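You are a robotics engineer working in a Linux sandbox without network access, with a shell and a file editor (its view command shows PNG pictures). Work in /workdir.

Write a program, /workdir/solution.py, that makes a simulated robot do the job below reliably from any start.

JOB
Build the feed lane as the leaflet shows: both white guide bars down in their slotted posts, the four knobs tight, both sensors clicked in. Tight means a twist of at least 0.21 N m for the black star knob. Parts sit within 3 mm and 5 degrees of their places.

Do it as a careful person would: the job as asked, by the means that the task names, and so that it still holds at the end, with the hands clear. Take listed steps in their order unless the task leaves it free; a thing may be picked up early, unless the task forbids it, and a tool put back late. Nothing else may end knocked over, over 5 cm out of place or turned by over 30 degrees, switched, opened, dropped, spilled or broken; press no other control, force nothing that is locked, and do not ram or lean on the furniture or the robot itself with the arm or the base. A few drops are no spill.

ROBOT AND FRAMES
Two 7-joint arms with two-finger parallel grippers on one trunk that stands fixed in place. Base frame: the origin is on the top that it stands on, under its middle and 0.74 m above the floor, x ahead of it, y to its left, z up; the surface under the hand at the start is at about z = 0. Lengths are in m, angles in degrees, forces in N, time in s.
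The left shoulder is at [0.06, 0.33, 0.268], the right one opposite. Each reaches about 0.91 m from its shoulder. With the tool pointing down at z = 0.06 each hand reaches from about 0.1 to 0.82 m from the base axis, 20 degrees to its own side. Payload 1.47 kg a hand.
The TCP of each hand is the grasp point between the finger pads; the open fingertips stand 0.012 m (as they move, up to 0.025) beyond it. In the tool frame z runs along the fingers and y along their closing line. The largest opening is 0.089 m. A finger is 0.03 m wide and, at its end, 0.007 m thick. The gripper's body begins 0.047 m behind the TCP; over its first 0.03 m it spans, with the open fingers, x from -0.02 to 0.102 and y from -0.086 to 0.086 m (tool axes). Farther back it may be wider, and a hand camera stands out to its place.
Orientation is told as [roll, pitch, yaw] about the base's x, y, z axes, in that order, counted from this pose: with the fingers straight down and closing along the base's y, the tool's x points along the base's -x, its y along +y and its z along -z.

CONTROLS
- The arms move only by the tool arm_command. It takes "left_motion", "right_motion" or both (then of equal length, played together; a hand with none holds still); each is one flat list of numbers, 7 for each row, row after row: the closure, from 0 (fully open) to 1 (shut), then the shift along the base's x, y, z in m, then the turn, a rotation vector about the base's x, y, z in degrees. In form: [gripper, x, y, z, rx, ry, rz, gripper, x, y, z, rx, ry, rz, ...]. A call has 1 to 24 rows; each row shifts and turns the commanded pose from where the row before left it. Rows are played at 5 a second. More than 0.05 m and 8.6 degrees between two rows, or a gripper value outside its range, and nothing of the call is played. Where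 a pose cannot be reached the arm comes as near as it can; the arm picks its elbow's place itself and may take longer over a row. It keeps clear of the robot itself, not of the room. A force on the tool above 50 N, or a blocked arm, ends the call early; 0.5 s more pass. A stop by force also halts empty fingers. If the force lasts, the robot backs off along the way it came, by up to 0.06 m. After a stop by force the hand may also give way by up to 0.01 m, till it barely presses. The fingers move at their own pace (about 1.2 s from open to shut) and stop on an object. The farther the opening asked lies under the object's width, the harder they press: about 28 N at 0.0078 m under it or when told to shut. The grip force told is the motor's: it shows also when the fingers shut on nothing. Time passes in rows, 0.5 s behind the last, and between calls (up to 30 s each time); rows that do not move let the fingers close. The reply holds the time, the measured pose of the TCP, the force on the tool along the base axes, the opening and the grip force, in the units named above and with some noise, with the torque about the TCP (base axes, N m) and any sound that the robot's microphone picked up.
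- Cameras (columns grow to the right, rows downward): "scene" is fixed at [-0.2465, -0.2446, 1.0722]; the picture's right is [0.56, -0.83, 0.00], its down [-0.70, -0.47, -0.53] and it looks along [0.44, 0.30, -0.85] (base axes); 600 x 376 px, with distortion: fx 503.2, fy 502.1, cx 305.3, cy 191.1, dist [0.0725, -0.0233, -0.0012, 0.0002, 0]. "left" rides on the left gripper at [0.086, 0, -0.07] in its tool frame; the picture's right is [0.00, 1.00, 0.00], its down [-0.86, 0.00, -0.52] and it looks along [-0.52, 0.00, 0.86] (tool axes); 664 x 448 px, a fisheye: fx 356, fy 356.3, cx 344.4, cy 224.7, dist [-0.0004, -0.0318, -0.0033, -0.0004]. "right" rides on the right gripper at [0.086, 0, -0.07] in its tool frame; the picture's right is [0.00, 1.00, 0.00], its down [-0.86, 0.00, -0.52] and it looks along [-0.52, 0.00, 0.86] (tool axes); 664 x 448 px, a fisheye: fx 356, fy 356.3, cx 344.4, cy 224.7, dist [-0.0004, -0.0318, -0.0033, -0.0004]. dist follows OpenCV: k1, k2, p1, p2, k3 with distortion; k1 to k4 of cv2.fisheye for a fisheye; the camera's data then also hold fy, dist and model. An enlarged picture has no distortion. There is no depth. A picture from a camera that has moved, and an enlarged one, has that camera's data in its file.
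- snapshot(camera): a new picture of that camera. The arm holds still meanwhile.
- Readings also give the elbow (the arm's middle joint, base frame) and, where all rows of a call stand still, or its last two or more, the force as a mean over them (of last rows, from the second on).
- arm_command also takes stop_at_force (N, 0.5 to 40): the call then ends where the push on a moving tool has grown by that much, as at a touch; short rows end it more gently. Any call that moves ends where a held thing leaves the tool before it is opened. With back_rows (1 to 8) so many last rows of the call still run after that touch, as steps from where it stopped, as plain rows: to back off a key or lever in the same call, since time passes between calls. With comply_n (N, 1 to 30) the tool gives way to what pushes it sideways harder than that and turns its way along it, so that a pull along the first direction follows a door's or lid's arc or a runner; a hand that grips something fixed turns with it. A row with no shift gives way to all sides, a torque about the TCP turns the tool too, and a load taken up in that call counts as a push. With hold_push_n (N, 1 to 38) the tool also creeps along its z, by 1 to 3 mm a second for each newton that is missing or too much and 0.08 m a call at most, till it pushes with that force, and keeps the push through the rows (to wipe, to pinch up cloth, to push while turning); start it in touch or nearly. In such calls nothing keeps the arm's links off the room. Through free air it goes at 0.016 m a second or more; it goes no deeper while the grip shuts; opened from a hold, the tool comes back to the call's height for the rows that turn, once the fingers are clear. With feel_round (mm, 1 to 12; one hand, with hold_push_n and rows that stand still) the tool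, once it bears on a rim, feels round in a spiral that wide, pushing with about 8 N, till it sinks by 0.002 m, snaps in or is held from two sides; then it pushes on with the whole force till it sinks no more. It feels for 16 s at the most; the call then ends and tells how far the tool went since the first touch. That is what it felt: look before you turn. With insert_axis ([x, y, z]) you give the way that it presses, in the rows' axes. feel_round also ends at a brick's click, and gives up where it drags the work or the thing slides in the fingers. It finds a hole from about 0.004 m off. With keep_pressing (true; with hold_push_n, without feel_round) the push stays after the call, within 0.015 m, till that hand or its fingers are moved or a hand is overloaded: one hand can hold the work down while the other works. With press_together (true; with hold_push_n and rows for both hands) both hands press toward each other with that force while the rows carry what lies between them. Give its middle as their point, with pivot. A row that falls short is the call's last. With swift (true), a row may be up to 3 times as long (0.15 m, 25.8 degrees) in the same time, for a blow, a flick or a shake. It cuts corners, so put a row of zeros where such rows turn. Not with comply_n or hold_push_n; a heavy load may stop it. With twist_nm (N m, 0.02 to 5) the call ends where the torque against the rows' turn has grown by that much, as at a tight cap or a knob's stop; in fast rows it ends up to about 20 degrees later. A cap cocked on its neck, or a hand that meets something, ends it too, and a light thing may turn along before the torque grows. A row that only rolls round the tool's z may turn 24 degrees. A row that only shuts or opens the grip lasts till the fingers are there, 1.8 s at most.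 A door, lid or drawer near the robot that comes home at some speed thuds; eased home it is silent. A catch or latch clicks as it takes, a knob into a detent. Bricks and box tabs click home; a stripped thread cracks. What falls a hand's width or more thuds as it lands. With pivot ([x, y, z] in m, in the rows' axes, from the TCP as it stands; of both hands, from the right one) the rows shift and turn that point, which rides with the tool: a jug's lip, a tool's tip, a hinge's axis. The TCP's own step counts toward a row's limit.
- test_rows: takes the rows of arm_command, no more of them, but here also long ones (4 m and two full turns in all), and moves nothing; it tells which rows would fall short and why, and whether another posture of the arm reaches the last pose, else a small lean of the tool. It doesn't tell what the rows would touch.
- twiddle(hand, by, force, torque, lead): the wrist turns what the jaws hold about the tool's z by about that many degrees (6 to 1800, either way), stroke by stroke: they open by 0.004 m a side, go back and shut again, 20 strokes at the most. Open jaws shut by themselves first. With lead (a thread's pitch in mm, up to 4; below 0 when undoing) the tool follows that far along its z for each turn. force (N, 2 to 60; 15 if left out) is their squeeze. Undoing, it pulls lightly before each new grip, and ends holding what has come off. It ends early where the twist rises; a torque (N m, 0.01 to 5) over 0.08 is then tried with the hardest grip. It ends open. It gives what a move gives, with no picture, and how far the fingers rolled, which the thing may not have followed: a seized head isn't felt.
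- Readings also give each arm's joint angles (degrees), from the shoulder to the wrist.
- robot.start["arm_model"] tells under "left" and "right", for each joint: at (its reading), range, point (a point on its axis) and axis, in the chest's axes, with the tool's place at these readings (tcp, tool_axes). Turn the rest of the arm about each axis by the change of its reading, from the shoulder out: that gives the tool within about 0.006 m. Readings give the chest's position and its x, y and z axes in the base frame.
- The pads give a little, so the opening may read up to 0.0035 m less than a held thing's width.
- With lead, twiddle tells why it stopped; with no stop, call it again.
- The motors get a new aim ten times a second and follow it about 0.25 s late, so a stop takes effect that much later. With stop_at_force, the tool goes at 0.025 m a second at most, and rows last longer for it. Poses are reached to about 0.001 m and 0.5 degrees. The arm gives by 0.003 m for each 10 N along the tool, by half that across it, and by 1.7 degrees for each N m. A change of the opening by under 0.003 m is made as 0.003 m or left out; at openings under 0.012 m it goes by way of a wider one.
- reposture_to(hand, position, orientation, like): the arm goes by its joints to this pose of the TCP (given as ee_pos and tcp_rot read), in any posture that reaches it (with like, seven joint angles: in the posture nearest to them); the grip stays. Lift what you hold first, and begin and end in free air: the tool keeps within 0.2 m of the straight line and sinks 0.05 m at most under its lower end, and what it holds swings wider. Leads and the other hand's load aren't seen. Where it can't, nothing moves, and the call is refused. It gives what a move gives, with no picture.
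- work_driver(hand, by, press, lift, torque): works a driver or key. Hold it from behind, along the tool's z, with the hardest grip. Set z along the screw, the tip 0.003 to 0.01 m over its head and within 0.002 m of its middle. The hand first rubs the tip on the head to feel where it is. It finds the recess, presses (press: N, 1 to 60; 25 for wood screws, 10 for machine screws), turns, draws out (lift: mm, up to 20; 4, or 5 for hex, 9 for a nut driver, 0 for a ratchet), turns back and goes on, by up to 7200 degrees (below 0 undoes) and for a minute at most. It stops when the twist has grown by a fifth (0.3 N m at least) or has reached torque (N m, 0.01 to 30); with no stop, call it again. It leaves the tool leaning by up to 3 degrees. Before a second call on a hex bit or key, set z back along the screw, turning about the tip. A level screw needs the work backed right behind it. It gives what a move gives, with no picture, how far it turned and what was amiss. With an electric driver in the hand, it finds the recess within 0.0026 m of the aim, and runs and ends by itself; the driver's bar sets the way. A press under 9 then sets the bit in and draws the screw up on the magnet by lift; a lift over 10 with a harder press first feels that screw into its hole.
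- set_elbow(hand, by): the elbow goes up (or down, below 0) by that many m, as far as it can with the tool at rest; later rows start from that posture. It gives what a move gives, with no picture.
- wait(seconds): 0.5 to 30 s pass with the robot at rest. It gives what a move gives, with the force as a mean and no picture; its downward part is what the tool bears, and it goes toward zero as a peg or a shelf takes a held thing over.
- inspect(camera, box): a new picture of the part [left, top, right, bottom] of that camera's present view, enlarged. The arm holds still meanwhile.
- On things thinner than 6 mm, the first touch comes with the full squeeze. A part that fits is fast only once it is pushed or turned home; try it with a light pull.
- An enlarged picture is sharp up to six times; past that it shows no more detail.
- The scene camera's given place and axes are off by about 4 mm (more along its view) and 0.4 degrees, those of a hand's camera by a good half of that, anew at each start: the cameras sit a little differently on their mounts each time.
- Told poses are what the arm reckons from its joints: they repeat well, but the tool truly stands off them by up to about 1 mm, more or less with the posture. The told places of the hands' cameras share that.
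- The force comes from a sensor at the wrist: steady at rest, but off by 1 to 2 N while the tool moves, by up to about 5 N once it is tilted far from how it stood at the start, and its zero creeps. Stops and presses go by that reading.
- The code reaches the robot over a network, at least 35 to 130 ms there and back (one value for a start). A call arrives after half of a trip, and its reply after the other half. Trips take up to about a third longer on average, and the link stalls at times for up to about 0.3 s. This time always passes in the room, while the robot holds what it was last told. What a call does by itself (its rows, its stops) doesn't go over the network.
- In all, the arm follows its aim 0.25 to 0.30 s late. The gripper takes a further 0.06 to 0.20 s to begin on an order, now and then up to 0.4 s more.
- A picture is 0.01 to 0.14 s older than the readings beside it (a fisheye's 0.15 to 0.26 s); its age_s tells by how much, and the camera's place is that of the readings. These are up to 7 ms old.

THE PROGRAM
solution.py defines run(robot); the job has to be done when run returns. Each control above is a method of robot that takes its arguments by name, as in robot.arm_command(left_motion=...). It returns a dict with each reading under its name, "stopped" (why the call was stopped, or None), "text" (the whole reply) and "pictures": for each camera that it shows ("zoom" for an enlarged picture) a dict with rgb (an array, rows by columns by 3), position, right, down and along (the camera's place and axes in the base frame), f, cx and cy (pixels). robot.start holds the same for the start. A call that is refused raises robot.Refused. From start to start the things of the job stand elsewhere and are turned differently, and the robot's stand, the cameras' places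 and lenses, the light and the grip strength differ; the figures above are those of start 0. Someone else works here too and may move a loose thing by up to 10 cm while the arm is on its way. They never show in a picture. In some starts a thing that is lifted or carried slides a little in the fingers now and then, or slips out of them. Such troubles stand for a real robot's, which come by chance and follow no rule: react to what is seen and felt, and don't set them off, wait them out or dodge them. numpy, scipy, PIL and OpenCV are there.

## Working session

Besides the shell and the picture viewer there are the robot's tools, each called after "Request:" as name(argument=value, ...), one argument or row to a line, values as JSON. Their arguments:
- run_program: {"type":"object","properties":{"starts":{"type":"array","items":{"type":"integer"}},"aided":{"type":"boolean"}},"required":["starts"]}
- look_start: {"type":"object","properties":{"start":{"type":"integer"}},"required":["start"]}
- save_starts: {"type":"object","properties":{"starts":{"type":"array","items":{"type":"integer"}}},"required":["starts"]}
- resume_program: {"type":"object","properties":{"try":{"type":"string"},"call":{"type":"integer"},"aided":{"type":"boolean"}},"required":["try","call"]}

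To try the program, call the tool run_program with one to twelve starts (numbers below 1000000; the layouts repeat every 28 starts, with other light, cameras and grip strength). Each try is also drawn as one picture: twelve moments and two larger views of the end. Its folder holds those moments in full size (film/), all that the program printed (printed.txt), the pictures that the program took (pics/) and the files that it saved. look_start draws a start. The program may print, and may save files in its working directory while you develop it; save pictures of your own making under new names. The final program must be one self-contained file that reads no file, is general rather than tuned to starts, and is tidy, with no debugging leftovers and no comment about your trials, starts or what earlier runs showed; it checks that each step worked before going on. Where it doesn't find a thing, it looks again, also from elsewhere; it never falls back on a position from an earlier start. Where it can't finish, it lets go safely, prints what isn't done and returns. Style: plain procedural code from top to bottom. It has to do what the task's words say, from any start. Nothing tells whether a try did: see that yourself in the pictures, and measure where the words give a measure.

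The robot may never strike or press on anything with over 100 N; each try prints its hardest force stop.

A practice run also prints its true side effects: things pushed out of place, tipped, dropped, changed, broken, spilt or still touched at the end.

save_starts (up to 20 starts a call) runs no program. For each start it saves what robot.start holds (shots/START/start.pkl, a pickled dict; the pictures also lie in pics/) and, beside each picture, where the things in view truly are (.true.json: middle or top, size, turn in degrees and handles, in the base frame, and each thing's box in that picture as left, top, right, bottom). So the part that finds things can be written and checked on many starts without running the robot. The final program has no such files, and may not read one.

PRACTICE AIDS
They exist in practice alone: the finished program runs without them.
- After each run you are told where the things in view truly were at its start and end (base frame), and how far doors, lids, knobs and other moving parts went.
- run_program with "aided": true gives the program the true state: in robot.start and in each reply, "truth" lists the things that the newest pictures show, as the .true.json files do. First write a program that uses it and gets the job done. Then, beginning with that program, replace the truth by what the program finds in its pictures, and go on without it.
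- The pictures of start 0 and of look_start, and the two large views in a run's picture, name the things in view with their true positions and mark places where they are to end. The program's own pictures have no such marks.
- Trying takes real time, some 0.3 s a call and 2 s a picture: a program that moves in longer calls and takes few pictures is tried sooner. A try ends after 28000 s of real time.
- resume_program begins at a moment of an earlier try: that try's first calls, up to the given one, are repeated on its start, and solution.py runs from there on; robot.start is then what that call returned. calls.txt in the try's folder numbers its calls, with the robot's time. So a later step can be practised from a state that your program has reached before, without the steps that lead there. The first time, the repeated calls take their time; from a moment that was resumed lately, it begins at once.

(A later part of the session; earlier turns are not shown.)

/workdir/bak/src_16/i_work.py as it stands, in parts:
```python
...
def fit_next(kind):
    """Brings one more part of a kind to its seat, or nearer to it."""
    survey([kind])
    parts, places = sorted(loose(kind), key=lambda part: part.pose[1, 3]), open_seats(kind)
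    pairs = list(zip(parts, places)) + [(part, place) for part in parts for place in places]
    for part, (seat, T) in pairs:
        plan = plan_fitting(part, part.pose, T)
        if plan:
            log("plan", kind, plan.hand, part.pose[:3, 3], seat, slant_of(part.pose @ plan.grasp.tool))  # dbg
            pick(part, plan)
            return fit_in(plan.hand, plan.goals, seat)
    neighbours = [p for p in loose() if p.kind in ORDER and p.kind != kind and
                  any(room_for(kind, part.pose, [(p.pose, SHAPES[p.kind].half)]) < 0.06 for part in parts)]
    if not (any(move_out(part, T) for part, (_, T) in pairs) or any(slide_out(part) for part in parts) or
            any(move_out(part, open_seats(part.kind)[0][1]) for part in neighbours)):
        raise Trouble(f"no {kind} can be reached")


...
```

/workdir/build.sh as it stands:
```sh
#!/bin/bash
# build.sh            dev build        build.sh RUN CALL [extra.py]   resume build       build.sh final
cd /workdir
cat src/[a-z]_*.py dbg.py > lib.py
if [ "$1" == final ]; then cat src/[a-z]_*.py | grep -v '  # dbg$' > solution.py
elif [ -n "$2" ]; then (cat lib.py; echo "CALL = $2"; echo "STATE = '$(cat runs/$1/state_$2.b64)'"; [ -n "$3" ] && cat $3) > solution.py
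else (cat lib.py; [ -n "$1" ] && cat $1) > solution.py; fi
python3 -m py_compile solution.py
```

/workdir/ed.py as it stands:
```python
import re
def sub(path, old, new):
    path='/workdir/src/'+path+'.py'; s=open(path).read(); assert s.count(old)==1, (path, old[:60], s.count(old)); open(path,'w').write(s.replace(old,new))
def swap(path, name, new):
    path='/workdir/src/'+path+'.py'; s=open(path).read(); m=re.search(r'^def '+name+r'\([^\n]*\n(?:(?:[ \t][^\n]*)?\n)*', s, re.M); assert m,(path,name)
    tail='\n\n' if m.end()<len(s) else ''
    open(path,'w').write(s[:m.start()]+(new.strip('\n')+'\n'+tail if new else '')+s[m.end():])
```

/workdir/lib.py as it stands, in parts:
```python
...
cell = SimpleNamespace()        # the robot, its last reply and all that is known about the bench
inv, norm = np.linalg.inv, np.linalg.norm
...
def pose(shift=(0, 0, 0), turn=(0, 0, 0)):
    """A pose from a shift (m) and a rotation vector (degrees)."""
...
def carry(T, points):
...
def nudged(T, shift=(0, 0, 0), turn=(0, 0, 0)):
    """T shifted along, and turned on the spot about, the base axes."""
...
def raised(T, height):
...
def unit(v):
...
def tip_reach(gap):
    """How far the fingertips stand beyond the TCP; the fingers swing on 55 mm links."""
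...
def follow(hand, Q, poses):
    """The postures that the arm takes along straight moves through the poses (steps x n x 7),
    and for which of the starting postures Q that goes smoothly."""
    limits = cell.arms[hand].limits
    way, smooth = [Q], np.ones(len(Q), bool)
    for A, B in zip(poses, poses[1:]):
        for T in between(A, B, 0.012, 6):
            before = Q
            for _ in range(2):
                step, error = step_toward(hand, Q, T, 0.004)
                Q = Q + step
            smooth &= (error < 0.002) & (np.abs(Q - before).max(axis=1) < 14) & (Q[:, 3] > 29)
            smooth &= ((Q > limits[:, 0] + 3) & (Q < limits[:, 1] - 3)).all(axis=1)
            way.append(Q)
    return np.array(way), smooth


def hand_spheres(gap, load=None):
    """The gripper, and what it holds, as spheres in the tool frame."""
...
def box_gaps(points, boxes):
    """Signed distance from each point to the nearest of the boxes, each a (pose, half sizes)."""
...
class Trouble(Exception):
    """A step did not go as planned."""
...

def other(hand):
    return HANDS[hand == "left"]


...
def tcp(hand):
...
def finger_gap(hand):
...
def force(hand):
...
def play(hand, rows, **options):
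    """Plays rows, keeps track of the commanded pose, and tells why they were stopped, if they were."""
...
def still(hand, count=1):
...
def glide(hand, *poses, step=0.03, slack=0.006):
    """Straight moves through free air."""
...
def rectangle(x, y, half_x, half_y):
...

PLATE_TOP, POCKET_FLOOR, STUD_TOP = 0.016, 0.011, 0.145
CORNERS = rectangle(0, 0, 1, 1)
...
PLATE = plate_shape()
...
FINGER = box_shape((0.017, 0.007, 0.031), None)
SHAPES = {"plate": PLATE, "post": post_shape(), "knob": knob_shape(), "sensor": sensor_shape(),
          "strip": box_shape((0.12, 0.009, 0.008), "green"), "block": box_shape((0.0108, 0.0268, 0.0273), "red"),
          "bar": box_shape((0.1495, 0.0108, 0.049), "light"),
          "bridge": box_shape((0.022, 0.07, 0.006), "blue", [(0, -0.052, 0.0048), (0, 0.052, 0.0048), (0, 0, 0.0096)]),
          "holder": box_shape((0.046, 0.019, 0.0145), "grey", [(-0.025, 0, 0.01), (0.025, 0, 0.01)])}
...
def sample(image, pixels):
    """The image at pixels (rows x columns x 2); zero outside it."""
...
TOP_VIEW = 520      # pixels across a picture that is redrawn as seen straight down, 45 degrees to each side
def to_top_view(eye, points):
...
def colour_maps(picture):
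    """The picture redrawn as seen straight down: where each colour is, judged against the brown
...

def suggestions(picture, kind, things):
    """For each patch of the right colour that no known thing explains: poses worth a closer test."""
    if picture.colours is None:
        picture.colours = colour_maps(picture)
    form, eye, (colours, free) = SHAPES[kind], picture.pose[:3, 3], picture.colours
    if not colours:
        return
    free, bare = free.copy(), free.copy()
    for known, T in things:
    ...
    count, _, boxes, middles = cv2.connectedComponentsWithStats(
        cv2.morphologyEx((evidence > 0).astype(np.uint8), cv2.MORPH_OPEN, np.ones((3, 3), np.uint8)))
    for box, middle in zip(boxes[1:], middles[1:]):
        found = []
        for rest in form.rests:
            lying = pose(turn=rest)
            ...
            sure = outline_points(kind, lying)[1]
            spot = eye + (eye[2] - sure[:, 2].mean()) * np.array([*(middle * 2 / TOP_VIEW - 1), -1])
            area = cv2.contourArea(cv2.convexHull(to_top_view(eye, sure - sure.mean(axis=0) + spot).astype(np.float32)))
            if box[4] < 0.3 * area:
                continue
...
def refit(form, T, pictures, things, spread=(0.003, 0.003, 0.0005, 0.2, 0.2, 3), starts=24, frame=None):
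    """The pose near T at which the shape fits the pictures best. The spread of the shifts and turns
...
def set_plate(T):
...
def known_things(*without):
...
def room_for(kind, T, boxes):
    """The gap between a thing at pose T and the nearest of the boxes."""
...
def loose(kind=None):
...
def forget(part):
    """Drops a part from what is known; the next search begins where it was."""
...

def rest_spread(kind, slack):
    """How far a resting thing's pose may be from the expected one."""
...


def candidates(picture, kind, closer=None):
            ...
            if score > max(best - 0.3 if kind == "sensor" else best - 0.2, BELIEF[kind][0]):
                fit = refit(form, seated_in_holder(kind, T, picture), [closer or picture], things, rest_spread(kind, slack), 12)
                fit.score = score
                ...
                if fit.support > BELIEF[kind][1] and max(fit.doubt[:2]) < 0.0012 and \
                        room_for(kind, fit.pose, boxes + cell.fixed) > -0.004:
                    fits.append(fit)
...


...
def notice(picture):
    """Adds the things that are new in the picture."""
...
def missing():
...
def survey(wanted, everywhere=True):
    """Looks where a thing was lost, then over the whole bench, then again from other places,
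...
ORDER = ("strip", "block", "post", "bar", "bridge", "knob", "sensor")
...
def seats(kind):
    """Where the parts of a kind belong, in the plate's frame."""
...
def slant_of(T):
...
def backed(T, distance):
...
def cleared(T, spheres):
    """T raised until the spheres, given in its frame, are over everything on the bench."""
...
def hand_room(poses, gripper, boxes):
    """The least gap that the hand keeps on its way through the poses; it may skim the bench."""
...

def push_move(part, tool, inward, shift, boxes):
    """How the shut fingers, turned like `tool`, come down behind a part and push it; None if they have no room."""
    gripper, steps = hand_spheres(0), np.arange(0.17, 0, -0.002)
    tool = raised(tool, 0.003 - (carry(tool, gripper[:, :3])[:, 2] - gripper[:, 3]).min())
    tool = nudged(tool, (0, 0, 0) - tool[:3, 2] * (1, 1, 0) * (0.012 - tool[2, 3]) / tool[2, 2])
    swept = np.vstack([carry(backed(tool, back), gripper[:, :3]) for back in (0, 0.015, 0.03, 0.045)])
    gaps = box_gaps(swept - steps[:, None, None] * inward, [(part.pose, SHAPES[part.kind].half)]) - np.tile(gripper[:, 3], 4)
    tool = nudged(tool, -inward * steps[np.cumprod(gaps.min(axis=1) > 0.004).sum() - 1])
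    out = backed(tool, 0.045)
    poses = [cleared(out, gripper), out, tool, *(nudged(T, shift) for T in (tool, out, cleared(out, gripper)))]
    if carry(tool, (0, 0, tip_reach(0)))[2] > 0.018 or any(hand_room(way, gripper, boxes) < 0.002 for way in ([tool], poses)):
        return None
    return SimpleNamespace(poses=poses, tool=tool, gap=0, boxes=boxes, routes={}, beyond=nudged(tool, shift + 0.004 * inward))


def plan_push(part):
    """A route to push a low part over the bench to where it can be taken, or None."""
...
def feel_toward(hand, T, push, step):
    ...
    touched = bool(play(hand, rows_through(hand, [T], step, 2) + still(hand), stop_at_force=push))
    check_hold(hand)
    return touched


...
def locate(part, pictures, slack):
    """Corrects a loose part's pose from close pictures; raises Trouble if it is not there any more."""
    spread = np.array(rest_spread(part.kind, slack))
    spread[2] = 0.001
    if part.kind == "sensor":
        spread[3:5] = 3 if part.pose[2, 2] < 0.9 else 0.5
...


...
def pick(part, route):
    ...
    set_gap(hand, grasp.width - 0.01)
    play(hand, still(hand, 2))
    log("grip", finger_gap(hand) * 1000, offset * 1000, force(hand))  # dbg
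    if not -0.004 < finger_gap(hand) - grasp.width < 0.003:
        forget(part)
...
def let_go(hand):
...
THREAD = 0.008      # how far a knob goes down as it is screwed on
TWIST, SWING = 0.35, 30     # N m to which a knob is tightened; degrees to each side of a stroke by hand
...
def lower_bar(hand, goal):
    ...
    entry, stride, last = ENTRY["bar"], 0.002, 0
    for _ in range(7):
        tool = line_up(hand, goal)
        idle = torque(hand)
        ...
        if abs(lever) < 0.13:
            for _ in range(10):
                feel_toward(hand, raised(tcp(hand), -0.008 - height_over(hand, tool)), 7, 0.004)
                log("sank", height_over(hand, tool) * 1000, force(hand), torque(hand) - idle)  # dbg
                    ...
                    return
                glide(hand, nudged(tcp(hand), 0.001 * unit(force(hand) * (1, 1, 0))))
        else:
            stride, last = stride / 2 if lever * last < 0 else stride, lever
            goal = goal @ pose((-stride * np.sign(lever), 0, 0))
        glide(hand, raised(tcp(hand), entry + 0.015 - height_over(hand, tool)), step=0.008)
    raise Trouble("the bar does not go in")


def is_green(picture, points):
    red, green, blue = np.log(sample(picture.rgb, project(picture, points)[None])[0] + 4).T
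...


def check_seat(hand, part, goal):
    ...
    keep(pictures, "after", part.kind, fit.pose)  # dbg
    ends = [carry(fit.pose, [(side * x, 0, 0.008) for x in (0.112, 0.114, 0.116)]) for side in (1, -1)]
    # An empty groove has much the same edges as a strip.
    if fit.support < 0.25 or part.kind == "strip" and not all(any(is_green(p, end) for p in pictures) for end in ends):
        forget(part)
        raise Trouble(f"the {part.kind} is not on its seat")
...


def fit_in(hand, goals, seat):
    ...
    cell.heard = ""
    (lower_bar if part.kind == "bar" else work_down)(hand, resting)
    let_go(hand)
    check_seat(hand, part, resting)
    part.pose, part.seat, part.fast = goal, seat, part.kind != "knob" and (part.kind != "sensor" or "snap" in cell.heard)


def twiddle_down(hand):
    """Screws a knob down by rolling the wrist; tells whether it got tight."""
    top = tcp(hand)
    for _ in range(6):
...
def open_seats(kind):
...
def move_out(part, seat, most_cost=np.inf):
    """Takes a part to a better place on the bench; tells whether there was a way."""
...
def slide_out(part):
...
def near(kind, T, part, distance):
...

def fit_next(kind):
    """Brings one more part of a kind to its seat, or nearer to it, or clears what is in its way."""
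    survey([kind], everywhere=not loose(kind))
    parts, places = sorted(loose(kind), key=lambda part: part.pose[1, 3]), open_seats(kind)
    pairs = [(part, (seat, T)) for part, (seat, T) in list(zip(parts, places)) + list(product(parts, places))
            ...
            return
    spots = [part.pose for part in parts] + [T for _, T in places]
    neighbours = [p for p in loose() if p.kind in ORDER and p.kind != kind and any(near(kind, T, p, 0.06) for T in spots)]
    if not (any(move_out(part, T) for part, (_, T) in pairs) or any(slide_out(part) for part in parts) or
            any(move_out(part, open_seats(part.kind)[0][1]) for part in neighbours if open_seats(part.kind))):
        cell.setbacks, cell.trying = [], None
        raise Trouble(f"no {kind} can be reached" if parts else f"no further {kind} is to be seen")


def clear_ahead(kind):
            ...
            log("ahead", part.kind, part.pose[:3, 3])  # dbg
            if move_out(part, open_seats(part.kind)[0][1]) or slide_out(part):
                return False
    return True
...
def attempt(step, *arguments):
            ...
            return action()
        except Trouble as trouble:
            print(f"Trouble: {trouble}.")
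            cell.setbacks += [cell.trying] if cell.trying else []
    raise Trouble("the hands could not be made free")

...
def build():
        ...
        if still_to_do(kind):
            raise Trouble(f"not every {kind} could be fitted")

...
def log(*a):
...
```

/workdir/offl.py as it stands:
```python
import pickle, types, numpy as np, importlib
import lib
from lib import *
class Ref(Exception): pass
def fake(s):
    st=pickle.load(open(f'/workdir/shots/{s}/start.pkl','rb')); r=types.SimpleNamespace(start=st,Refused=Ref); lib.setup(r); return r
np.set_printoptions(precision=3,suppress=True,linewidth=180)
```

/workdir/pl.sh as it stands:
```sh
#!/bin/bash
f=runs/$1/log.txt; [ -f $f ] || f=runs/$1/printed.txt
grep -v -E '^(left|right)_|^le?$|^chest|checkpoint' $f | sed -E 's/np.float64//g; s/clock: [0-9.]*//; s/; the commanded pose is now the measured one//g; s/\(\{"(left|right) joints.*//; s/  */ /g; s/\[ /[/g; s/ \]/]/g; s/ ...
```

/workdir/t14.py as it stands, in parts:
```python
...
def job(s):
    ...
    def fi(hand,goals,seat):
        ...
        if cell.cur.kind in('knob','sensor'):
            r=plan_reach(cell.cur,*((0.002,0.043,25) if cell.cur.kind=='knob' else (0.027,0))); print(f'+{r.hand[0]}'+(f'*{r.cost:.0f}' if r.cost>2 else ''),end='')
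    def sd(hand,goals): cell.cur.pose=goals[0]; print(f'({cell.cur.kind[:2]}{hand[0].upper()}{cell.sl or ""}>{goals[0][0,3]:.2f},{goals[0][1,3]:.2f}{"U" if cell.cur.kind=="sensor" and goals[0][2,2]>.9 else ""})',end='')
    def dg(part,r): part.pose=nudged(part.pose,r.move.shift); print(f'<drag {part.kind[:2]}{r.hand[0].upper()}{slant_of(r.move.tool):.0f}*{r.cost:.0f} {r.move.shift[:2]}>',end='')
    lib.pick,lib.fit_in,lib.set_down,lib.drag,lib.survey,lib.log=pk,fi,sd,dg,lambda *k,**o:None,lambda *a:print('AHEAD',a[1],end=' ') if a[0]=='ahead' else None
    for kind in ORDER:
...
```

```bash
cd /workdir; python3 - <<'E'
from ed import *
swap('h_plan','push_move','''
def push_move(part, tool, inward, shift, boxes):
    """How the shut fingers, turned like `tool`, come down behind a part and push it; None if they have no room."""
    gripper, steps, body = hand_spheres(0), np.arange(0.17, 0, -0.002), [(part.pose, SHAPES[part.kind].half)]
    tool = raised(tool, 0.003 - (carry(tool, gripper[:, :3])[:, 2] - gripper[:, 3]).min())
    tool = nudged(tool, -tool[:3, 2] * (1, 1, 0) * (0.012 - tool[2, 3]) / tool[2, 2])
    swept = np.vstack([carry(backed(tool, back), gripper[:, :3]) for back in (0, 0.015, 0.03, 0.045)])
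    gaps = (box_gaps(swept - steps[:, None, None] * inward, body) - np.tile(gripper[:, 3], 4)).min(axis=1)
    tool = nudged(tool, -inward * steps[np.cumprod(gaps > 0.004).sum() - 1])
    tips, out = carry(tool, [(0, 0, tip_reach(0))]), backed(tool, 0.045)
    poses = [cleared(out, gripper), out, tool, *(nudged(T, shift) for T in (tool, out, cleared(out, gripper)))]
    if tips[0, 2] > 0.018 or not 0.003 < box_gaps(tips, body)[0] < 0.035 or \\
            any(hand_room(way, gripper, boxes) < 0.002 for way in ([tool], poses)):
        return None
    return SimpleNamespace(poses=poses, tool=tool, gap=0, boxes=boxes, routes={}, beyond=nudged(tool, shift + 0.004 * inward))
''')
sub('i_work','''def fit_next(kind):''','''def clear_round(kind, spots):
    """Moves away one of the other parts that crowd a part of this kind at these poses; tells whether it did."""
    crowd = [p for p in loose() if p.kind in ORDER and p.kind != kind and any(near(kind, T, p, 0.06) for T in spots)]
    return any(move_out(part, open_seats(part.kind)[0][1]) for part in crowd if open_seats(part.kind))


def fit_next(kind):''')
sub('i_work','''    spots = [part.pose for part in parts] + [T for _, T in places]
    neighbours = [p for p in loose() if p.kind in ORDER and p.kind != kind and any(near(kind, T, p, 0.06) for T in spots)]
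    if not (any(move_out(part, T) for part, (_, T) in pairs) or any(slide_out(part) for part in parts) or
            any(move_out(part, open_seats(part.kind)[0][1]) for part in neighbours if open_seats(part.kind))):''','''    if not (any(move_out(part, T) for part, (_, T) in pairs) or any(slide_out(part) for part in parts) or
            clear_round(kind, [part.pose for part in parts] + [T for _, T in places])):''')
sub('i_work','''or slide_out(part):
                return False''','''or slide_out(part) or clear_round(part.kind, [part.pose]):
                return False''')
s=open('t14.py').read()
s=s.replace("part.pose=nudged(part.pose,r.move.shift); print(f'<drag {part.kind[:2]}{r.hand[0].upper()}{slant_of(r.move.tool):.0f}*{r.cost:.0f} {r.move.shift[:2]}>',end='')","sh=(r.move.beyond-r.move.tool)[:3,3]; inw=np.sign(sh@part.pose[:3,0])*part.pose[:3,0]; part.pose=nudged(part.pose,(sh+(sh@inw)*inw)/2,np.degrees(np.cross(sh,inw)/.24)) if part.kind=='strip' else nudged(part.pose,sh); print(f'<push {part.kind[:2]}{r.hand[0].upper()}{slant_of(r.move.tool):.0f}*{r.cost:.0f} {sh[:2]}>',end='')")
s=s.replace('lib.drag','lib.shove').replace("(0.002,0.043,25) if","(-0.008, 0.042, (0, 15, -15, 25, -25), SWING) if")
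open('t14.py','w').write(s)
E
./build.sh; (OMP_NUM_THREADS=1 timeout 560 python3 t14.py 13 6 > o1.txt 2>&1 &  OMP_NUM_THREADS=1 timeout 560 python3 t14.py 7 12 > o2.txt 2>&1; wait); cat o1.txt o2.txt
```

```text
13 stR stR blR AHEAD sensor (baR*2>0.42,0.17)AHEAD sensor <push seR40*7 [-0.009  0.033]>AHEAD sensor (seR45>0.45,-0.10U)[78]poR15 poR15 poR poL*2 [6]baL baL brR brR knR+r[9] knR+r knR+l knL+l seR36+r seR+l 
6 stR <push stR0*1 [0.021 0.025]>[5] stR blR poR poR15 poL poL baR baL brR15*2 brL knR+r knR+r[9] knL+l (knR15>0.30,0.04)[5] knR+l seR36+r seR36*6+l[12] 
7 stR stR blR AHEAD sensor <push seR55*1 [-0.027  0.047]>AHEAD sensor (seR51*7>0.45,-0.14U)[60]poR15 poR poR poR [4]baR15 baR15 brR brL knR+r[9] knR*3+r knR+l knL+l seR+l (seR30*2>0.45,-0.14)[9] seR35+r 
12 stR <push stR0*0 [0.015 0.03 ]> stR blR AHEAD knob (knL*3>0.45,-0.07)[8]poL poL poR15 poR15*2 baR baL brR brL knR+r knR+l[7] knL*2+l[5] knL+l (seR30>0.45,-0.07U)[7] seL+l (seR*2>0.45,-0.07)[8] seR35+r 
```

```bash
cd /workdir; W=150 ./pl.sh 018_start37 | grep -n -A48 'plan bar' | grep -v -E 'new |locate' | awk 'NR<=75' | cut -d' ' -f1- | sed -n 1,64p
```

```text
142:[347 552s] plan bar right [.433 -.219 .049] 1 .481 .169
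145-[359 576s] grip 21.9 [.773 -.244 -.179] [-.22 1.32 .07]
146-[367 588s] in hand [-0 -1.7 -1.79] [-.1 1.78 .25] [.506 .506] [1 .547 .439]
147-[369 591s] bar lever .01 [-.01 -.04 .] [-.2 .4 -7.2]
148-[370 593s] sank 80.2 [-.4 .4 -7.7] [0 -.07 .]
149-[372 597s] sank 48.6 [-.2 1.9 -4.6] [-.35 -.05 -.06]
150-[374 599s] sank 48.6 [-.5 .4 -5.2] [.04 -.08 -.02]
151-[376 602s] sank 48.8 [.3 1 -6.3] [.04 -.07 -.03]
152-[378 604s] sank 48.6 [-.2 .4 -4.3] [-.23 -.08 -.05]
153-[380 606s] sank 48.4 [-.7 0 -5.6] [.38 -.14 -.04]
154-[382 608s] sank 48.6 [.5 .5 -5.6] [-.04 -.11 -.08]
155-[384 610s] sank 48.1 [1.1 1 -4.7] [-.24 -.03 -.01]
156-[386 612s] sank 48.1 [-.6 .1 -6.5] [.2 -.09 .]
157-[388 615s] sank 48.2 [0 -.2 -6.7] [.15 -.1 -.1]
158-[393 619s] in hand [-.001 -.164 1.405] [-0 -21.31 -.07] [.348 .747] [.992 .793 .767]
159-[395 623s] bar lever .04 [-.04 0 .] [.3 .2 -7.4]
160-[396 626s] sank 53.68 [.3 -2.8 -7.] [-.01 -.01 -.02]
161-[398 628s] sank 51.08 [.7 -.7 -7.3] [0 .02 .]
162-[400 631s] sank 47.48 [0 -1.5 -6.5] [.01 -.01 .]
163-[402 633s] sank 47.38 [.1 -.5 -6.4] [.14 -.01 .]
164-[404 635s] sank 47.08 [-.1 -1.3 -5.] [.37 -.01 -.01]
165-[406 637s] sank 47.18 [-.4 -1 -6.] [.09 .02 -.06]
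166-[408 640s] sank 46.98 [.4 -.4 -6.5] [.11 -.02 -.04]
167-[410 642s] sank 46.88 [.1 -.8 -6.4] [.06 .03 -.05]
168-[412 644s] sank 46.78 [-.3 2 -6.5] [.09 .06 -.07]
169-[414 646s] sank 46.98 [-.7 -1.7 -5.8] [.3 .04 -.16]
170-[419 651s] in hand [0 -.29 5.6] [-.1 25.4 .67] [.103 .52] [.985 .527 .475]
171-[421 655s] bar lever -.01 [.01 -.06 .01] [-.7 .5 -7.6]
172-[422 657s] sank 70.31 [-.3 4.6 -7.2] [.15 -.03 .01]
173-[424 661s] sank 42.81 [-1 4.4 -6.2] [-.04 -.01 -.16]
174-[426 663s] sank 42.81 [-.5 4.6 -6.1] [-.05 .02 -.04]
175-[428 665s] sank 42.81 [-.1 2.9 -5.3] [-.04 .01 -.02]
176-[430 668s] sank 42.71 [-.5 1.1 -4.5] [-.36 0 -.05]
177-[432 670s] sank 42.31 [-.1 1.3 -6.] [.08 -.07 -.12]
178-[434 672s] sank 42.21 [.8 -1.1 -4.] [.25 -.08 -.19]
179-[436 674s] sank 42.31 [-.2 .7 -3.2] [-.36 -.04 -.07]
180-[438 676s] sank 42.51 [-.1 .6 -4.8] [-.06 .01 -.03]
181-[440 679s] sank 42.41 [-.6 -.2 -5.6] [.19 -.08 -.14]
182-[445 684s] in hand [-0 .83 -8.06] [.03 -10.59 .47] [.378 .461] [.998 .49 .342]
183-[447 688s] bar lever .09 [-.09 .03 -.06] [.6 -.1 -7.2]
184-[448 690s] sank 63.74 [1.8 -.3 -7.9] [-.12 -.07 -.27]
185-[450 693s] sank 50.84 [-1.3 .4 -5.5] [.07 .02 -.19]
186-[452 696s] sank 50.84 [.5 0 -5.4] [-.15 -.03 -.3]
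187-[454 698s] sank 50.94 [-.4 .6 -5.] [-.19 .03 -.28]
188-[456 700s] sank 50.84 [.2 .2 -6.2] [.05 -.01 -.23]
189-[458 702s] sank 50.74 [-.2 0 -5.5] [.03 .04 -.18]
190-[460 704s] sank 50.84 [.1 0 -5.9] [.01 -.07 -.24]
--
234:[561 826s] plan bar right [.46 -.236 .049] 1 .0 .0
237-[571 839s] grip 21.9 [.43 -.531 .122] [-.28 -.59 .31]
238-[578 848s] in hand [-0 -.216 1.023] [-.01 -.406 -.131] [.777 .775] [1 .844 .852]
239-[580 852s] bar lever -.06 [-.06 -.06 .07] [.1 .4 -7.3]
240-[582 859s] sank -.215 [-.8 -.1 -6.6] [.12 -.09 .]
241-[587 863s] base [.722 -.305 -.291] [-.042 .006 -.009] .443 [.128 .562 .34]
242-[587 863s] seat bar [-.36 .59 2.44] [.184 -.228 -.061] .845 [.634 .91 .577]
243:[587 863s] plan bar left [.374 .293 .049] 0 .048 .011
246-[598 881s] grip 21.9 [.244 .062 -.541] [-.34 .66 .65]
247-[607 893s] in hand [-0 1.035 1.063] [.064 -.374 .164] [.699 .699] [1 .797 .808]
248-[609 897s] bar lever .03 [.03 -.02 -.07] [.5 0 -6.7]
249-[611 904s] sank -.492 [.7 -.2 -6.8] [-.11 -.06 -.16]
250-[616 908s] base [.99 .441 -.41] [.02 -.015 -.179] .499 [.112 .574 .396]
251-[616 908s] seat bar [-.25 .49 3.22] [.08 -.202 .188] .851 [.633 .911 .559]
252-[616 908s] plan bridge right [.281 -.426 .006] 0 .037 2.14
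255-[627 924s] grip 44.0 [.21 -.006 -.446] [-.39 .67 .84]
```

```bash
cd /workdir; for d in runs/01[0-8]_start*; do r=$(basename $d); W=140 ./pl.sh $r 2>/dev/null | grep -B2 -A2 -E 'slipped|leaves|left the|out of the' | grep -v -E '^--|Trouble' | sed "s/^/$r /" ; done | cut -c1-175 | head -50
```

```text
014_start11 [276 398s] locate block [.99 -.316 .81] [0 -.069 -.18] .598 [.056 .121 .253]
014_start11 [280 404s] grip .022 [-.208 -.261 .196] [.65 .01 .]
014_start11  <282 arm_command stopped: stopped in row 10 (right hand): the held thing left the tool>
014_start11 stopped in row 10 (right hand): the held thing left the tool
014_start11 Traceback (most recent call last):
014_start11  File "solution.py", line 1612, in build
014_start11  File "solution.py", line 338, in glide
014_start11 [282 408s] end 425 s real 30 s cpu
015_start1 [209 297s] grip .018 [-.171 .187 .031] [-.73 -.52 -.3]
015_start1 [210 299s] lifted .018 [-.7 -.9 -.9] [.028 -.023 -.01]
015_start1  <211 arm_command stopped: stopped in row 11 (right hand): the held thing left the tool>
015_start1 [219 308s] new strip [.478 -.058 .008] .85 .578
015_start1 [219 308s] plan strip right [.478 -.058 .008] 0 .015
015_start1 [350 493s] grip .034 [.067 .167 -.276] [.02 -1.75 -.05]
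015_start1 [351 494s] lifted .034 [-.3 -1.2 -3.2] [-.034 -.029 -.]
015_start1  <352 arm_command stopped: stopped in row 5 (right hand): the held thing left the tool>
015_start1 [359 502s] new post [.297 -.504 .052] .714 .604
015_start1 [359 502s] plan post right [.297 -.504 .052] 0 .045
015_start1 [667 1310s] grip .032 [.233 -.18 .173] [.48 -3.25 .5]
015_start1  <671 arm_command stopped: stopped in row 4 (right hand): the held thing left the tool>
015_start1 [769 1433s] STRAYED left [85 -78.2 13.1 150.7 12.7 77.7 147.3] [100.3 -99.51 18.27 150.15 14.98 70.53 154.56] [135.2 -54.3 22.9 126.8 153.9 
015_start1 [836 1518s] plan knob right [.194 .209 .012] 3 .0
017_start8 [499 790s] locate knob [.702 -.245 1.401] [-.025 .014 .] .5 [.5 .508] [.181 .045 .286]
017_start8 [503 798s] grip 31.3 [-.147 -.062 -.875] [.07 -.02 -.1]
017_start8 [505 799s] <arm_command stopped: stopped in row 9 (right hand): the held thing left the tool>
017_start8 [505 799s] <heard thud >
017_start8 [505 801s] SHORT [-67.2 -21.2 -1 139.7 -.5 61.4 112.1] [.13 .14 -4.8] [.3 -.1 -.1] {'heard': 'thud', 'topped in row 9 (right hand)': 'the he
017_start8 [510 805s] new knob [.192 -.663 .012] .875 .399
017_start8 [510 805s] plan knob right [.192 -.663 .012] 1 .006 .0
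017_start9 [207 298s] in hand [.806 -.115 -1.264] [.156 1.072 .] [.57 .61] [.459 .687 .635]
017_start9 [207 298s] base [-.113 -.393 .749] [-.026 -.095 -.014] .686 [.093 .063 .152]
017_start9 [208 298s] <arm_command stopped: stopped in row 3 (right hand): the held thing left the tool>
017_start9 [208 300s] SHORT [45.3 -17.6 -1.4 160.5 -1.6 36.1 -134.7] [.12 .14 3.24] [-.3 -.6 1.7] {'topped in row 3 (right hand)': 'the held thing left
018_start1 [619 1366s] locate knob [-.429 .011 .716] [-.101 -.082 -.] .574 [.559 .534] [.195 .304 .212]
018_start1 [623 1372s] grip 31.3 [.038 -.958 .398] [.54 .27 1.43]
018_start1 [625 1373s] <arm_command stopped: stopped in row 5 (left hand): the held thing left the tool>
018_start1 [625 1374s] SHORT [72.8 16.8 4.9 114.1 7.4 77.7 14.2] [.02 .1 -104.75] [.8 .4 .9] {'stopped in row 5 (left hand)': 'the held thing left the 
018_start1 [635 1388s] new knob [.107 -.05 .012] .799 .455
018_start1 [635 1388s] relay knob left [.107 -.05 .012] [.295 .135 .012] 15.0 4.01
018_start11 [114 155s] grip 18.0 [.089 -.462 .479] [.43 .18 .37]
018_start11 [115 155s] locate strip [-.233 .937 -.095] [-.034 -.001 .024] .735 [.494 .809] [.122 .094 .449]
018_start11 [117 157s] <arm_command stopped: stopped in row 4 (right hand): the held thing left the tool>
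018_start11 [117 158s] SHORT [28 .9 6.9 138.4 -.2 40.7 -50.] [-.4 -.16 -117.13] [.1 -.2 .3] {'topped in row 4 (right hand)': 'the held thing left the to
018_start11 [133 174s] new strip [.396 -.13 .008] .852 .602
018_start11 [133 174s] plan strip left [.396 -.13 .008] 1 .034 .0
018_start11 [557 1299s] locate knob [.55 .62 1.7] [.024 -.005 -.] .519 [.518 .528] [.183 .045 .287]
018_start11 [561 1305s] grip 31.9 [.087 .219 -.748] [-.38 -.32 .89]
018_start11 [564 1309s] <reposture_to stopped: stopped (left hand): the held thing left the tool>
018_start11 [564 1309s] <heard thud >
018_start11 [569 1315s] new knob [.367 .32 .012] .871 .39
```

```bash
cd /workdir; python3 - <<'E'
from ed import *
# slips over the seat
swap('i_work','check_hold','''
def slipped(hand):
    return bool(cell.held[hand]) and finger_gap(hand) < cell.held[hand].grasp.width - 0.006


def check_hold(hand):
    if slipped(hand):
        raise Trouble(f"the {cell.held[hand].kind} slipped out of the fingers")
''')
sub('i_work','''    (lower_bar if part.kind == "bar" else work_down)(hand, resting)
    let_go(hand)
''','''    try:
        (lower_bar if part.kind == "bar" else work_down)(hand, resting)
    except Trouble:
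        play(hand, still(hand, 4))
        if not slipped(hand):       # a part that slips out here may well drop into its seat
            raise
        log("slipped over the seat")  # dbg
    let_go(hand)
''')
sub('i_work','''        play(hand, still(hand, 2))
        if part and finger_gap(hand) < part.grasp.width - 0.006:
            forget(part)''','''        play(hand, still(hand, 4))
        if slipped(hand):
            forget(part)''')
# bar
sub('i_work','''            for _ in range(10):
                feel_toward''','''            for _ in range(7):
                feel_toward''')
sub('i_work','''                glide(hand, nudged(tcp(hand), 0.001 * unit(force(hand) * (1, 1, 0))))
        else:
            stride, last = stride / 2 if lever * last < 0 else stride, lever
            goal = goal @ pose((-stride * np.sign(lever), 0, 0))
''','''                glide(hand, nudged(tcp(hand), 0.001 * unit(force(hand) * (1, 1, 0))))
            break
        stride, last = stride / 2 if lever * last < 0 else stride, lever
        goal = goal @ pose((-stride * np.sign(lever), 0, 0))
''')
# things on the plate
swap('g_parts','rest_spread','''
def rest_spread(kind, T, slack):
    """How far a resting thing's pose may be from the expected one; what has fallen on the plate may lie askew."""
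    lift, tilt = (0.004, 4) if over_plate(T[:3, 3]) else (0.0005, 0.2)
    return slack, slack, lift, tilt, tilt, 1 + 30 * slack / SHAPES[kind].span
''')
sub('g_parts','things, rest_spread(kind, slack), 12)','things, rest_spread(kind, T, slack), 12)')
sub('g_parts','room_for(kind, fit.pose, boxes + cell.fixed) > -0.004:','room_for(kind, fit.pose, boxes + cell.fixed) > (-0.008 if over_plate(T[:3, 3]) else -0.004):')
sub('i_work','''    spread = np.array(rest_spread(part.kind, slack))
    spread[2] = 0.001
''','''    spread = np.maximum(rest_spread(part.kind, part.pose, slack), (0, 0, 0.001, 0, 0, 0))
''')
sub('f_find','''            spot = eye + (eye[2] - sure[:, 2].mean()) * np.array([*(middle * 2 / TOP_VIEW - 1), -1])
''','''            ray = np.array([*(middle * 2 / TOP_VIEW - 1), -1])
            spot = eye + (eye[2] - sure[:, 2].mean()) * ray
            if kind != "plate" and over_plate(spot):        # it has fallen there
                spot -= ray * (BAR_TOP if kind == "bridge" else PLATE_TOP)
''')
sub('f_find','''def suggestions(''','''def over_plate(point):
    return (np.abs(carry(inv(cell.plate), point)[:2]) < PLATE.half[:2]).all()


def suggestions(''')
sub('d_models','PLATE_TOP, POCKET_FLOOR, STUD_TOP = 0.016, 0.011, 0.145','PLATE_TOP, POCKET_FLOOR, BAR_TOP, STUD_TOP = 0.016, 0.011, 0.114, 0.145')
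# giving up
sub('c_move','''def other(hand):''','''class Impasse(Exception):
    """The job cannot go on."""


def other(hand):''')
sub('i_work','''    survey([kind], everywhere=not loose(kind))
    parts,''','''    for _ in range(2):
        survey([kind], everywhere=not loose(kind))
    if not loose(kind):
        raise Impasse(f"no further {kind} is to be seen")
    parts,''')
sub('i_work','''f"no {kind} can be reached" if parts else f"no further {kind} is to be seen")''','''f"no {kind} can be reached")''')
sub('i_work','raise Trouble("the hands could not be made free")','raise Impasse("the hands could not be made free")')
sub('i_work','raise Trouble(f"not every {kind} could be fitted")','raise Impasse(f"not every {kind} could be fitted")')
sub('i_work','''        except Trouble as trouble:
            print(f"Stopped: {trouble}.")''','''        except (Trouble, Impasse) as trouble:
            print(f"Stopped: {trouble}.")''')
E
grep -n "check_hold\|forget(" src/*.py | wc -l; cat devp.py | head -40; ls runs/017_start9 | head -30 | tr '\n' ' '; ls runs/017_start9/state_* | tr '\n' ' '
```

```text
14
from offl import *
import dev, json, os
NOM=np.eye(4); NOM[:3,0]=(0,1,0); NOM[:3,1]=(-0.8572,0,-0.515); NOM[:3,2]=(-0.515,0,0.8572); NOM[:3,3]=(0.0866,0,-0.0698)
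def fpic(path,hand='right',gap=0.0888,robot=False):
    d=dev.load(path); p=lib.read_picture(hand,d)
    if not robot:
        tool=p.pose@inv(NOM); g=hand_spheres(gap); p.spheres=np.c_[carry(tool,g[:,:3]),g[:,3]]
    return p
def draw(p,items,things=(),scale=1,gain=1.0):
    im=cv2.resize(np.clip(p.rgb*gain,0,255).astype(np.uint8),None,fx=scale,fy=scale,interpolation=cv2.INTER_CUBIC)
    for form,T in items:
        pts,_=visible_edges(p,form,T,things)
        for u,v in (project(p,carry(T,pts))+0.5)*scale-0.5:
            cv2.circle(im,(int(round(u*16)),int(round(v*16))),8,(0,255,255),-1,cv2.LINE_AA,4)
    return im
def yaw_of(T): return np.degrees(np.arctan2(T[1,0],T[0,0]))
def data(run):
    d=pickle.load(open(f'/workdir/runs/{run}/data.pkl','rb'))
    for p in d['pics']:
        p.rgb=p.rgb.astype(np.float32); p.fingers=[(FINGER,T) for T in p.fingers]
    return d
from mont import mont
def show(ims,name='m1.png',cols=3,size=None): mont([np.ascontiguousarray(np.clip(i,0,255).astype(np.uint8)[:,:,::-1]) for i in ims],'/workdir/pics/'+name,cols,size)
RUNS={s:('012' if s in (0,6) else '013')+f'_start{s}' for s in range(14)}
def vis_idx(picture,form,T,things=()):
    eye=picture.pose[:3,3]; pts=pts_of(picture,form,T); px=project(picture,carry(T,pts))
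    keep=((px>4)&(px<np.array(picture.rgb.shape[1::-1])-5)).all(axis=1); pl=carry(T,pts[keep])
    keep[keep]=~(behind_spheres(pl,eye,picture.spheres)|hidden(pl,eye,[(form,T),*things,*picture.fingers])); return keep
def pts_of(picture,form,T):
    e=form.edges; return e[:,:3]+e[:,6:7]*unit(np.cross(e[:,3:6],carry(inv(T),picture.pose[:3,3])-e[:,:3]))
def lin(make,dims,names,picture,place,v,spread,width,things=()):
    """normal equations rows for own values and dims"""
    form=make(dims); T=place(v,picture); k=vis_idx(picture,form,T,things)
    if k.sum()<5: return None
    P=pts_of(picture,form,T)[k]; px=project(picture,carry(T,P)); tg=project(picture,carry(T,P+form.edges[k,3:6]))-px; n=unit(tg)@[[0,1],[-1,0]]
    g=norm(carry(T,P)-picture.pose[:3,3],axis=1)/picture.f[0]
    J=[((project(picture,carry(place(v+d,picture),P))-px)*n).sum(1)*100*g for d in 0.01*np.diag(spread)]
    for nm in names:
        f2=make({**dims,nm:dims[nm]+1e-6})
        if len(f2.edges)!=len(form.edges): f2=make({**dims,nm:dims[nm]-1e-6}); sg=-1
calls.pkl calls.txt film film.png k_0041_survey.pkl k_0044_survey.pkl k_0047_survey.pkl k_0050_survey.pkl k_0054_survey.pkl k_0058_survey.pkl k_0061_survey.pkl k_0064_survey.pkl k_0067_survey.pkl k_0070_survey.pkl k_0074_survey.pkl k_0089_locate.pkl k_0091_locate.pkl k_0100_survey.pkl k_0105_locate.pkl k_0110_locate.pkl k_0112_locate.pkl k_0122_grip.pkl k_0122_plate.pkl k_0134_after.pkl k_0138_locate.pkl k_0140_locate.pkl k_0150_grip.pkl k_0150_plate.pkl k_0163_after.pkl k_0170_locate.pkl runs/017_start9/state_1049.b64 runs/017_start9/state_107.b64 runs/017_start9/state_1163.b64 runs/017_start9/state_1279.b64 runs/017_start9/state_134.b64 runs/017_start9/state_163.b64 runs/017_start9/state_189.b64 runs/017_start9/state_212.b64 runs/017_start9/state_348.b64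 runs/017_start9/state_465.b64 runs/017_start9/state_582.b64 runs/017_start9/state_696.b64 runs/017_start9/state_814.b64 runs/017_start9/state_85.b64 runs/017_start9/state_931.b64 runs/017_start9/state_97.b64 
```

```bash
cd /workdir; ./build.sh; cat runs/018_start*/log.txt runs/017_start*/log.txt | grep '] seat ' | python3 -c "
import sys,re,collections
d=collections.defaultdict(list)
for l in sys.stdin:
    m=re.search(r'seat (\w+) \[.*?\] \[.*?\] ([0-9.]+)',l)
    if m: d[m[1]].append(float(m[2]))
for k,v in d.items(): v=sorted(v); print(k,len(v),v[:6],v[len(v)//2])
"
cat > t33.py <<'E'
from devp import *
import glob,collections
fake(0)
def load(f):
    d=pickle.load(open(f,'rb'))
    for p in d['pics']: p.rgb=cv2.imdecode(p.rgb,1).astype(np.float32); p.fingers=[(FINGER,T) for T in p.fingers]
    return d
res=collections.defaultdict(list)
for run in sorted(glob.glob('runs/018_start*'))[:8]:
    for f in sorted(glob.glob(run+'/k_*_grip.pkl')):
        d=load(f); kind=d['kind']
        if kind in('bar',) or len(d['pics'])<2: continue
        set_plate(d['plate'])
        things=[(PLATE,cell.plate)]+[(SHAPES[p['kind']],p['pose']) for p in d['parts']]
        goal=min((cell.plate@T for T in seats(kind)),key=lambda T:norm(T[:2,3]-d['T'][:2,3]))
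        if norm(goal[:2,3]-d['T'][:2,3])>0.01: continue
        if kind=='knob': goal=raised(goal,THREAD)
        fit=refit(SHAPES[kind],goal,d['pics'],things,(0.001,0.001,0.003,1,1,0.5),60)
        res[kind].append(round(fit.support,2))
for k,v in res.items(): print(k,sorted(v)[::-1][:10],len(v))
E
OMP_NUM_THREADS=1 timeout 500 python3 t33.py
```

```text
strip 33 [0.446, 0.574, 0.596, 0.615, 0.62, 0.634] 0.709
block 15 [0.565, 0.597, 0.6, 0.601, 0.604, 0.604] 0.61
post 57 [0.395, 0.408, 0.409, 0.415, 0.428, 0.432] 0.585
bar 28 [0.763, 0.782, 0.785, 0.785, 0.794, 0.796] 0.818
bridge 28 [0.549, 0.553, 0.566, 0.583, 0.587, 0.595] 0.642
knob 131 [0.4, 0.404, 0.412, 0.444, 0.446, 0.453] 0.523
sensor 67 [0.435, 0.442, 0.469, 0.48, 0.484, 0.488] 0.555
strip [np.float64(0.83), np.float64(0.82), np.float64(0.77), np.float64(0.75), np.float64(0.66), np.float64(0.66), np.float64(0.66), np.float64(0.63), np.float64(0.61), np.float64(0.6)] 15
block [np.float64(0.58), np.float64(0.5), np.float64(0.47), np.float64(0.43), np.float64(0.43), np.float64(0.4), np.float64(0.38), np.float64(0.32)] 8
post [np.float64(0.41), np.float64(0.35), np.float64(0.35), np.float64(0.3), np.float64(0.28), np.float64(0.26), np.float64(0.26), np.float64(0.25), np.float64(0.24), np.float64(0.24)] 30
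bridge [np.float64(0.41), np.float64(0.4), np.float64(0.37), np.float64(0.35), np.float64(0.31), np.float64(0.28), np.float64(0.28), np.float64(0.27), np.float64(0.27), np.float64(0.25)] 14
knob [np.float64(0.12), np.float64(0.11), np.float64(0.11), np.float64(0.11), np.float64(0.11), np.float64(0.1), np.float64(0.1), np.float64(0.1), np.float64(0.1), np.float64(0.1)] 27
sensor [np.float64(0.26), np.float64(0.22), np.float64(0.19), np.float64(0.19), np.float64(0.19), np.float64(0.18), np.float64(0.17), np.float64(0.15), np.float64(0.14), np.float64(0.11)] 13
```

```bash
cd /workdir; python3 - <<'E'
from ed import *
swap('i_work','is_green','''
def shows_colour(picture, kind, T):
    """Whether the top of a part at pose T has the part's colour, as far as the picture shows it."""
    form, eye = SHAPES[kind], picture.pose[:3, 3]
    marks = rectangle(-0.006, 0, 0.008, 0.01) if kind == "post" else CORNERS * np.maximum(0.4 * form.half, form.half - 0.008)[:2]
    pixels = to_top_view(eye, carry(T, np.c_[marks, np.full(4, form.half[2])]))[None]
    colours, free = colour_maps(picture)
    return not colours or (sample(np.float32(free & ~colours[form.colour]), pixels) > 0.5).sum() < 2
''')
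E
./build.sh; cat > t33.py <<'E'
from devp import *
import glob,collections
fake(0)
def load(f):
    d=pickle.load(open(f,'rb'))
    for p in d['pics']: p.rgb=cv2.imdecode(p.rgb,1).astype(np.float32); p.fingers=[(FINGER,T) for T in p.fingers]
    return d
res=collections.Counter()
for run in sorted(glob.glob('runs/01[78]_start*')):
    for f in sorted(glob.glob(run+'/k_*_after.pkl')):
        d=load(f); kind=d['kind']; set_plate(d['plate'])
        ok=all(shows_colour(p,kind,d['T']) for p in d['pics'][::2]); res[kind,'full',bool(ok)]+=1
        if not colour_maps(d['pics'][0])[0]: res['nobrown']+=1
        if not ok and res[kind,'full',False]<4: print(f,kind)
        taken=[p['pose'] for p in d['parts'] if p['kind']==kind]+[d['T']]
        for T in seats(kind):
            T=cell.plate@T
            if min(norm(T[:2,3]-t[:2,3]) for t in taken)>0.01 and norm(T[:2,3]-d['T'][:2,3])<0.11: res[kind,'empty',bool(shows_colour(d['pics'][0],kind,T))]+=1
for k in sorted(res,key=str): print(k,res[k])
E
OMP_NUM_THREADS=1 timeout 500 python3 t33.py
```

```text
runs/017_start3/k_0149_after.pkl strip
runs/017_start3/k_0530_after.pkl knob
runs/017_start8/k_0683_after.pkl knob
runs/018_start1/k_0751_after.pkl sensor
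runs/018_start1/k_0760_after.pkl sensor
runs/018_start11/k_0512_after.pkl knob
runs/018_start11/k_0683_after.pkl sensor
('bar', 'empty', True) 14
('bar', 'full', True) 28
('block', 'full', True) 15
('bridge', 'full', True) 28
('knob', 'empty', False) 30
('knob', 'empty', True) 34
('knob', 'full', False) 8
('knob', 'full', True) 123
('post', 'empty', False) 28
('post', 'empty', True) 1
('post', 'full', True) 57
('sensor', 'full', False) 3
('sensor', 'full', True) 64
('strip', 'empty', False) 18
('strip', 'full', False) 1
('strip', 'full', True) 32
nobrown 4
```

```bash
cd /workdir; python3 - <<'E'
from ed import *
sub('i_work','''    ends = [carry(fit.pose, [(side * x, 0, 0.008) for x in (0.112, 0.114, 0.116)]) for side in (1, -1)]
    # An empty groove has much the same edges as a strip.
    if fit.support < 0.25 or part.kind == "strip" and not all(any(is_green(p, end) for p in pictures) for end in ends):
''','''    # An empty seat shares many edges with an angular part.
    if fit.support < 0.3 or not (SHAPES[part.kind].spins or all(shows_colour(view[0], part.kind, fit.pose) for view in views)):
''')
E
./build.sh; W=150 ./pl.sh 017_start3 | grep -E '^\[(149|150) '; cat > t34.py <<'E'
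from devp import *
import glob
fake(0)
def load(f):
    d=pickle.load(open(f,'rb'))
    for p in d['pics']: p.rgb=cv2.imdecode(p.rgb,1).astype(np.float32); p.fingers=[(FINGER,T) for T in p.fingers]
    return d
# all survey pictures of some runs: which things get noticed on the plate?
import sys
lib.log=lambda *a: print('   ',*a) if over_plate(a[2]) else None
for run in sys.argv[1:]:
  print(run)
  for f in sorted(glob.glob(f'runs/{run}/k_*_survey.pkl')):
    d=load(f); set_plate(d['plate'])
    cell.parts=[SimpleNamespace(kind=p['kind'],pose=p['pose'],seat=p['seat'],sure=True,fast=False) for p in d['parts']]
    n=len(cell.parts); notice(d['pics'][0])
    if any(over_plate(p.pose[:3,3]) for p in cell.parts[n:]): print(f)
    if int(f[-15:-11])>330 and run=='017_start9': break
E
(OMP_NUM_THREADS=1 timeout 560 python3 t34.py 017_start9 018_start1 018_start11 018_start2 018_start7 > o1.txt 2>&1 &  OMP_NUM_THREADS=1 timeout 560 python3 t34.py 018_start4 018_start5 018_start6 018_start12 018_start13 018_start37 017_start8 017_start3 > o2.txt 2>&1; wait); cat o1.txt o2.txt | cut -c1-150 | head -70
```

```text
[149 212s] seat strip [.22 .27 1.6] [1.107 -1.215 .317] .446 [.13 .232 .289]
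[149 212s] plan block left [.133 .55 .027] 0 .016 1.55
017_start9
018_start1
018_start11
018_start2
018_start7
018_start4
018_start5
018_start6
018_start12
018_start13
018_start37
017_start8
017_start3
```

```bash
cd /workdir; cat > t35.py <<'E'
from devp import *
import glob
fake(0)
def load(f):
    d=pickle.load(open(f,'rb'))
    for p in d['pics']: p.rgb=cv2.imdecode(p.rgb,1).astype(np.float32); p.fingers=[(FINGER,T) for T in p.fingers]
    return d
fs=[f for f in sorted(glob.glob('runs/017_start9/k_*_survey.pkl')) if int(f[-15:-11])>208][:9]
for f in fs:
    d=load(f); set_plate(d['plate']); p=d['pics'][0]
    cell.parts=[SimpleNamespace(kind=q['kind'],pose=q['pose'],seat=q['seat'],sure=True,fast=False) for q in d['parts']]
    print(f[-15:],p.pose[:3,3],missing(),end=' ')
    for found in suggestions(p,'block',known_things()):
        for s,T in found:
            fit=refit(SHAPES['block'],T,[p],known_things(),rest_spread('block',T,0.003),12); print(round(s,2),T[:3,3],round(fit.support,2),fit.pose[:3,3],fit.doubt[:2]*1000,room_for('block',fit.pose,cell.fixed).round(4),end='')
    print()
print(cell.plate@seats('block')[0])
E
OMP_NUM_THREADS=1 python3 t35.py | cut -c1-230
```

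```text
0215_survey.pkl [ 0.205 -0.113  0.4  ] ['block'] 0.93 [ 0.281 -0.117  0.043] 0.78 [ 0.282 -0.115  0.041] [1.483 0.794] -0.0023
0218_survey.pkl [ 0.137 -0.193  0.34 ] ['block'] 0.89 [ 0.281 -0.118  0.043] 0.71 [ 0.282 -0.116  0.041] [1.664 0.947] -0.0027
0221_survey.pkl [ 0.297 -0.193  0.34 ] ['block'] 0.65 [ 0.283 -0.117  0.043] 0.8 [ 0.283 -0.117  0.042] [0.704 1.681] -0.0016
0224_survey.pkl [ 0.297 -0.033  0.34 ] ['block'] 0.69 [ 0.284 -0.115  0.043] 0.84 [ 0.283 -0.115  0.042] [0.766 1.723] -0.0012
0227_survey.pkl [ 0.137 -0.033  0.34 ] ['block'] 0.93 [ 0.284 -0.116  0.043] 0.71 [ 0.283 -0.116  0.04 ] [1.668 1.036] -0.0032
0231_survey.pkl [0.379 0.237 0.476] ['block'] 0.88 [ 0.282 -0.114  0.043] 0.63 [ 0.281 -0.113  0.042] [0.852 2.268] -0.002
0234_survey.pkl [0.445 0.444 0.476] ['block'] 
0238_survey.pkl [0.282 0.394 0.476] ['block'] 
0242_survey.pkl [0.173 0.379 0.476] ['block'] 
[[ 0.001 -1.     0.     0.284]
 [ 1.     0.001  0.    -0.115]
 [ 0.     0.     1.     0.038]
 [ 0.     0.     0.     1.   ]]
```

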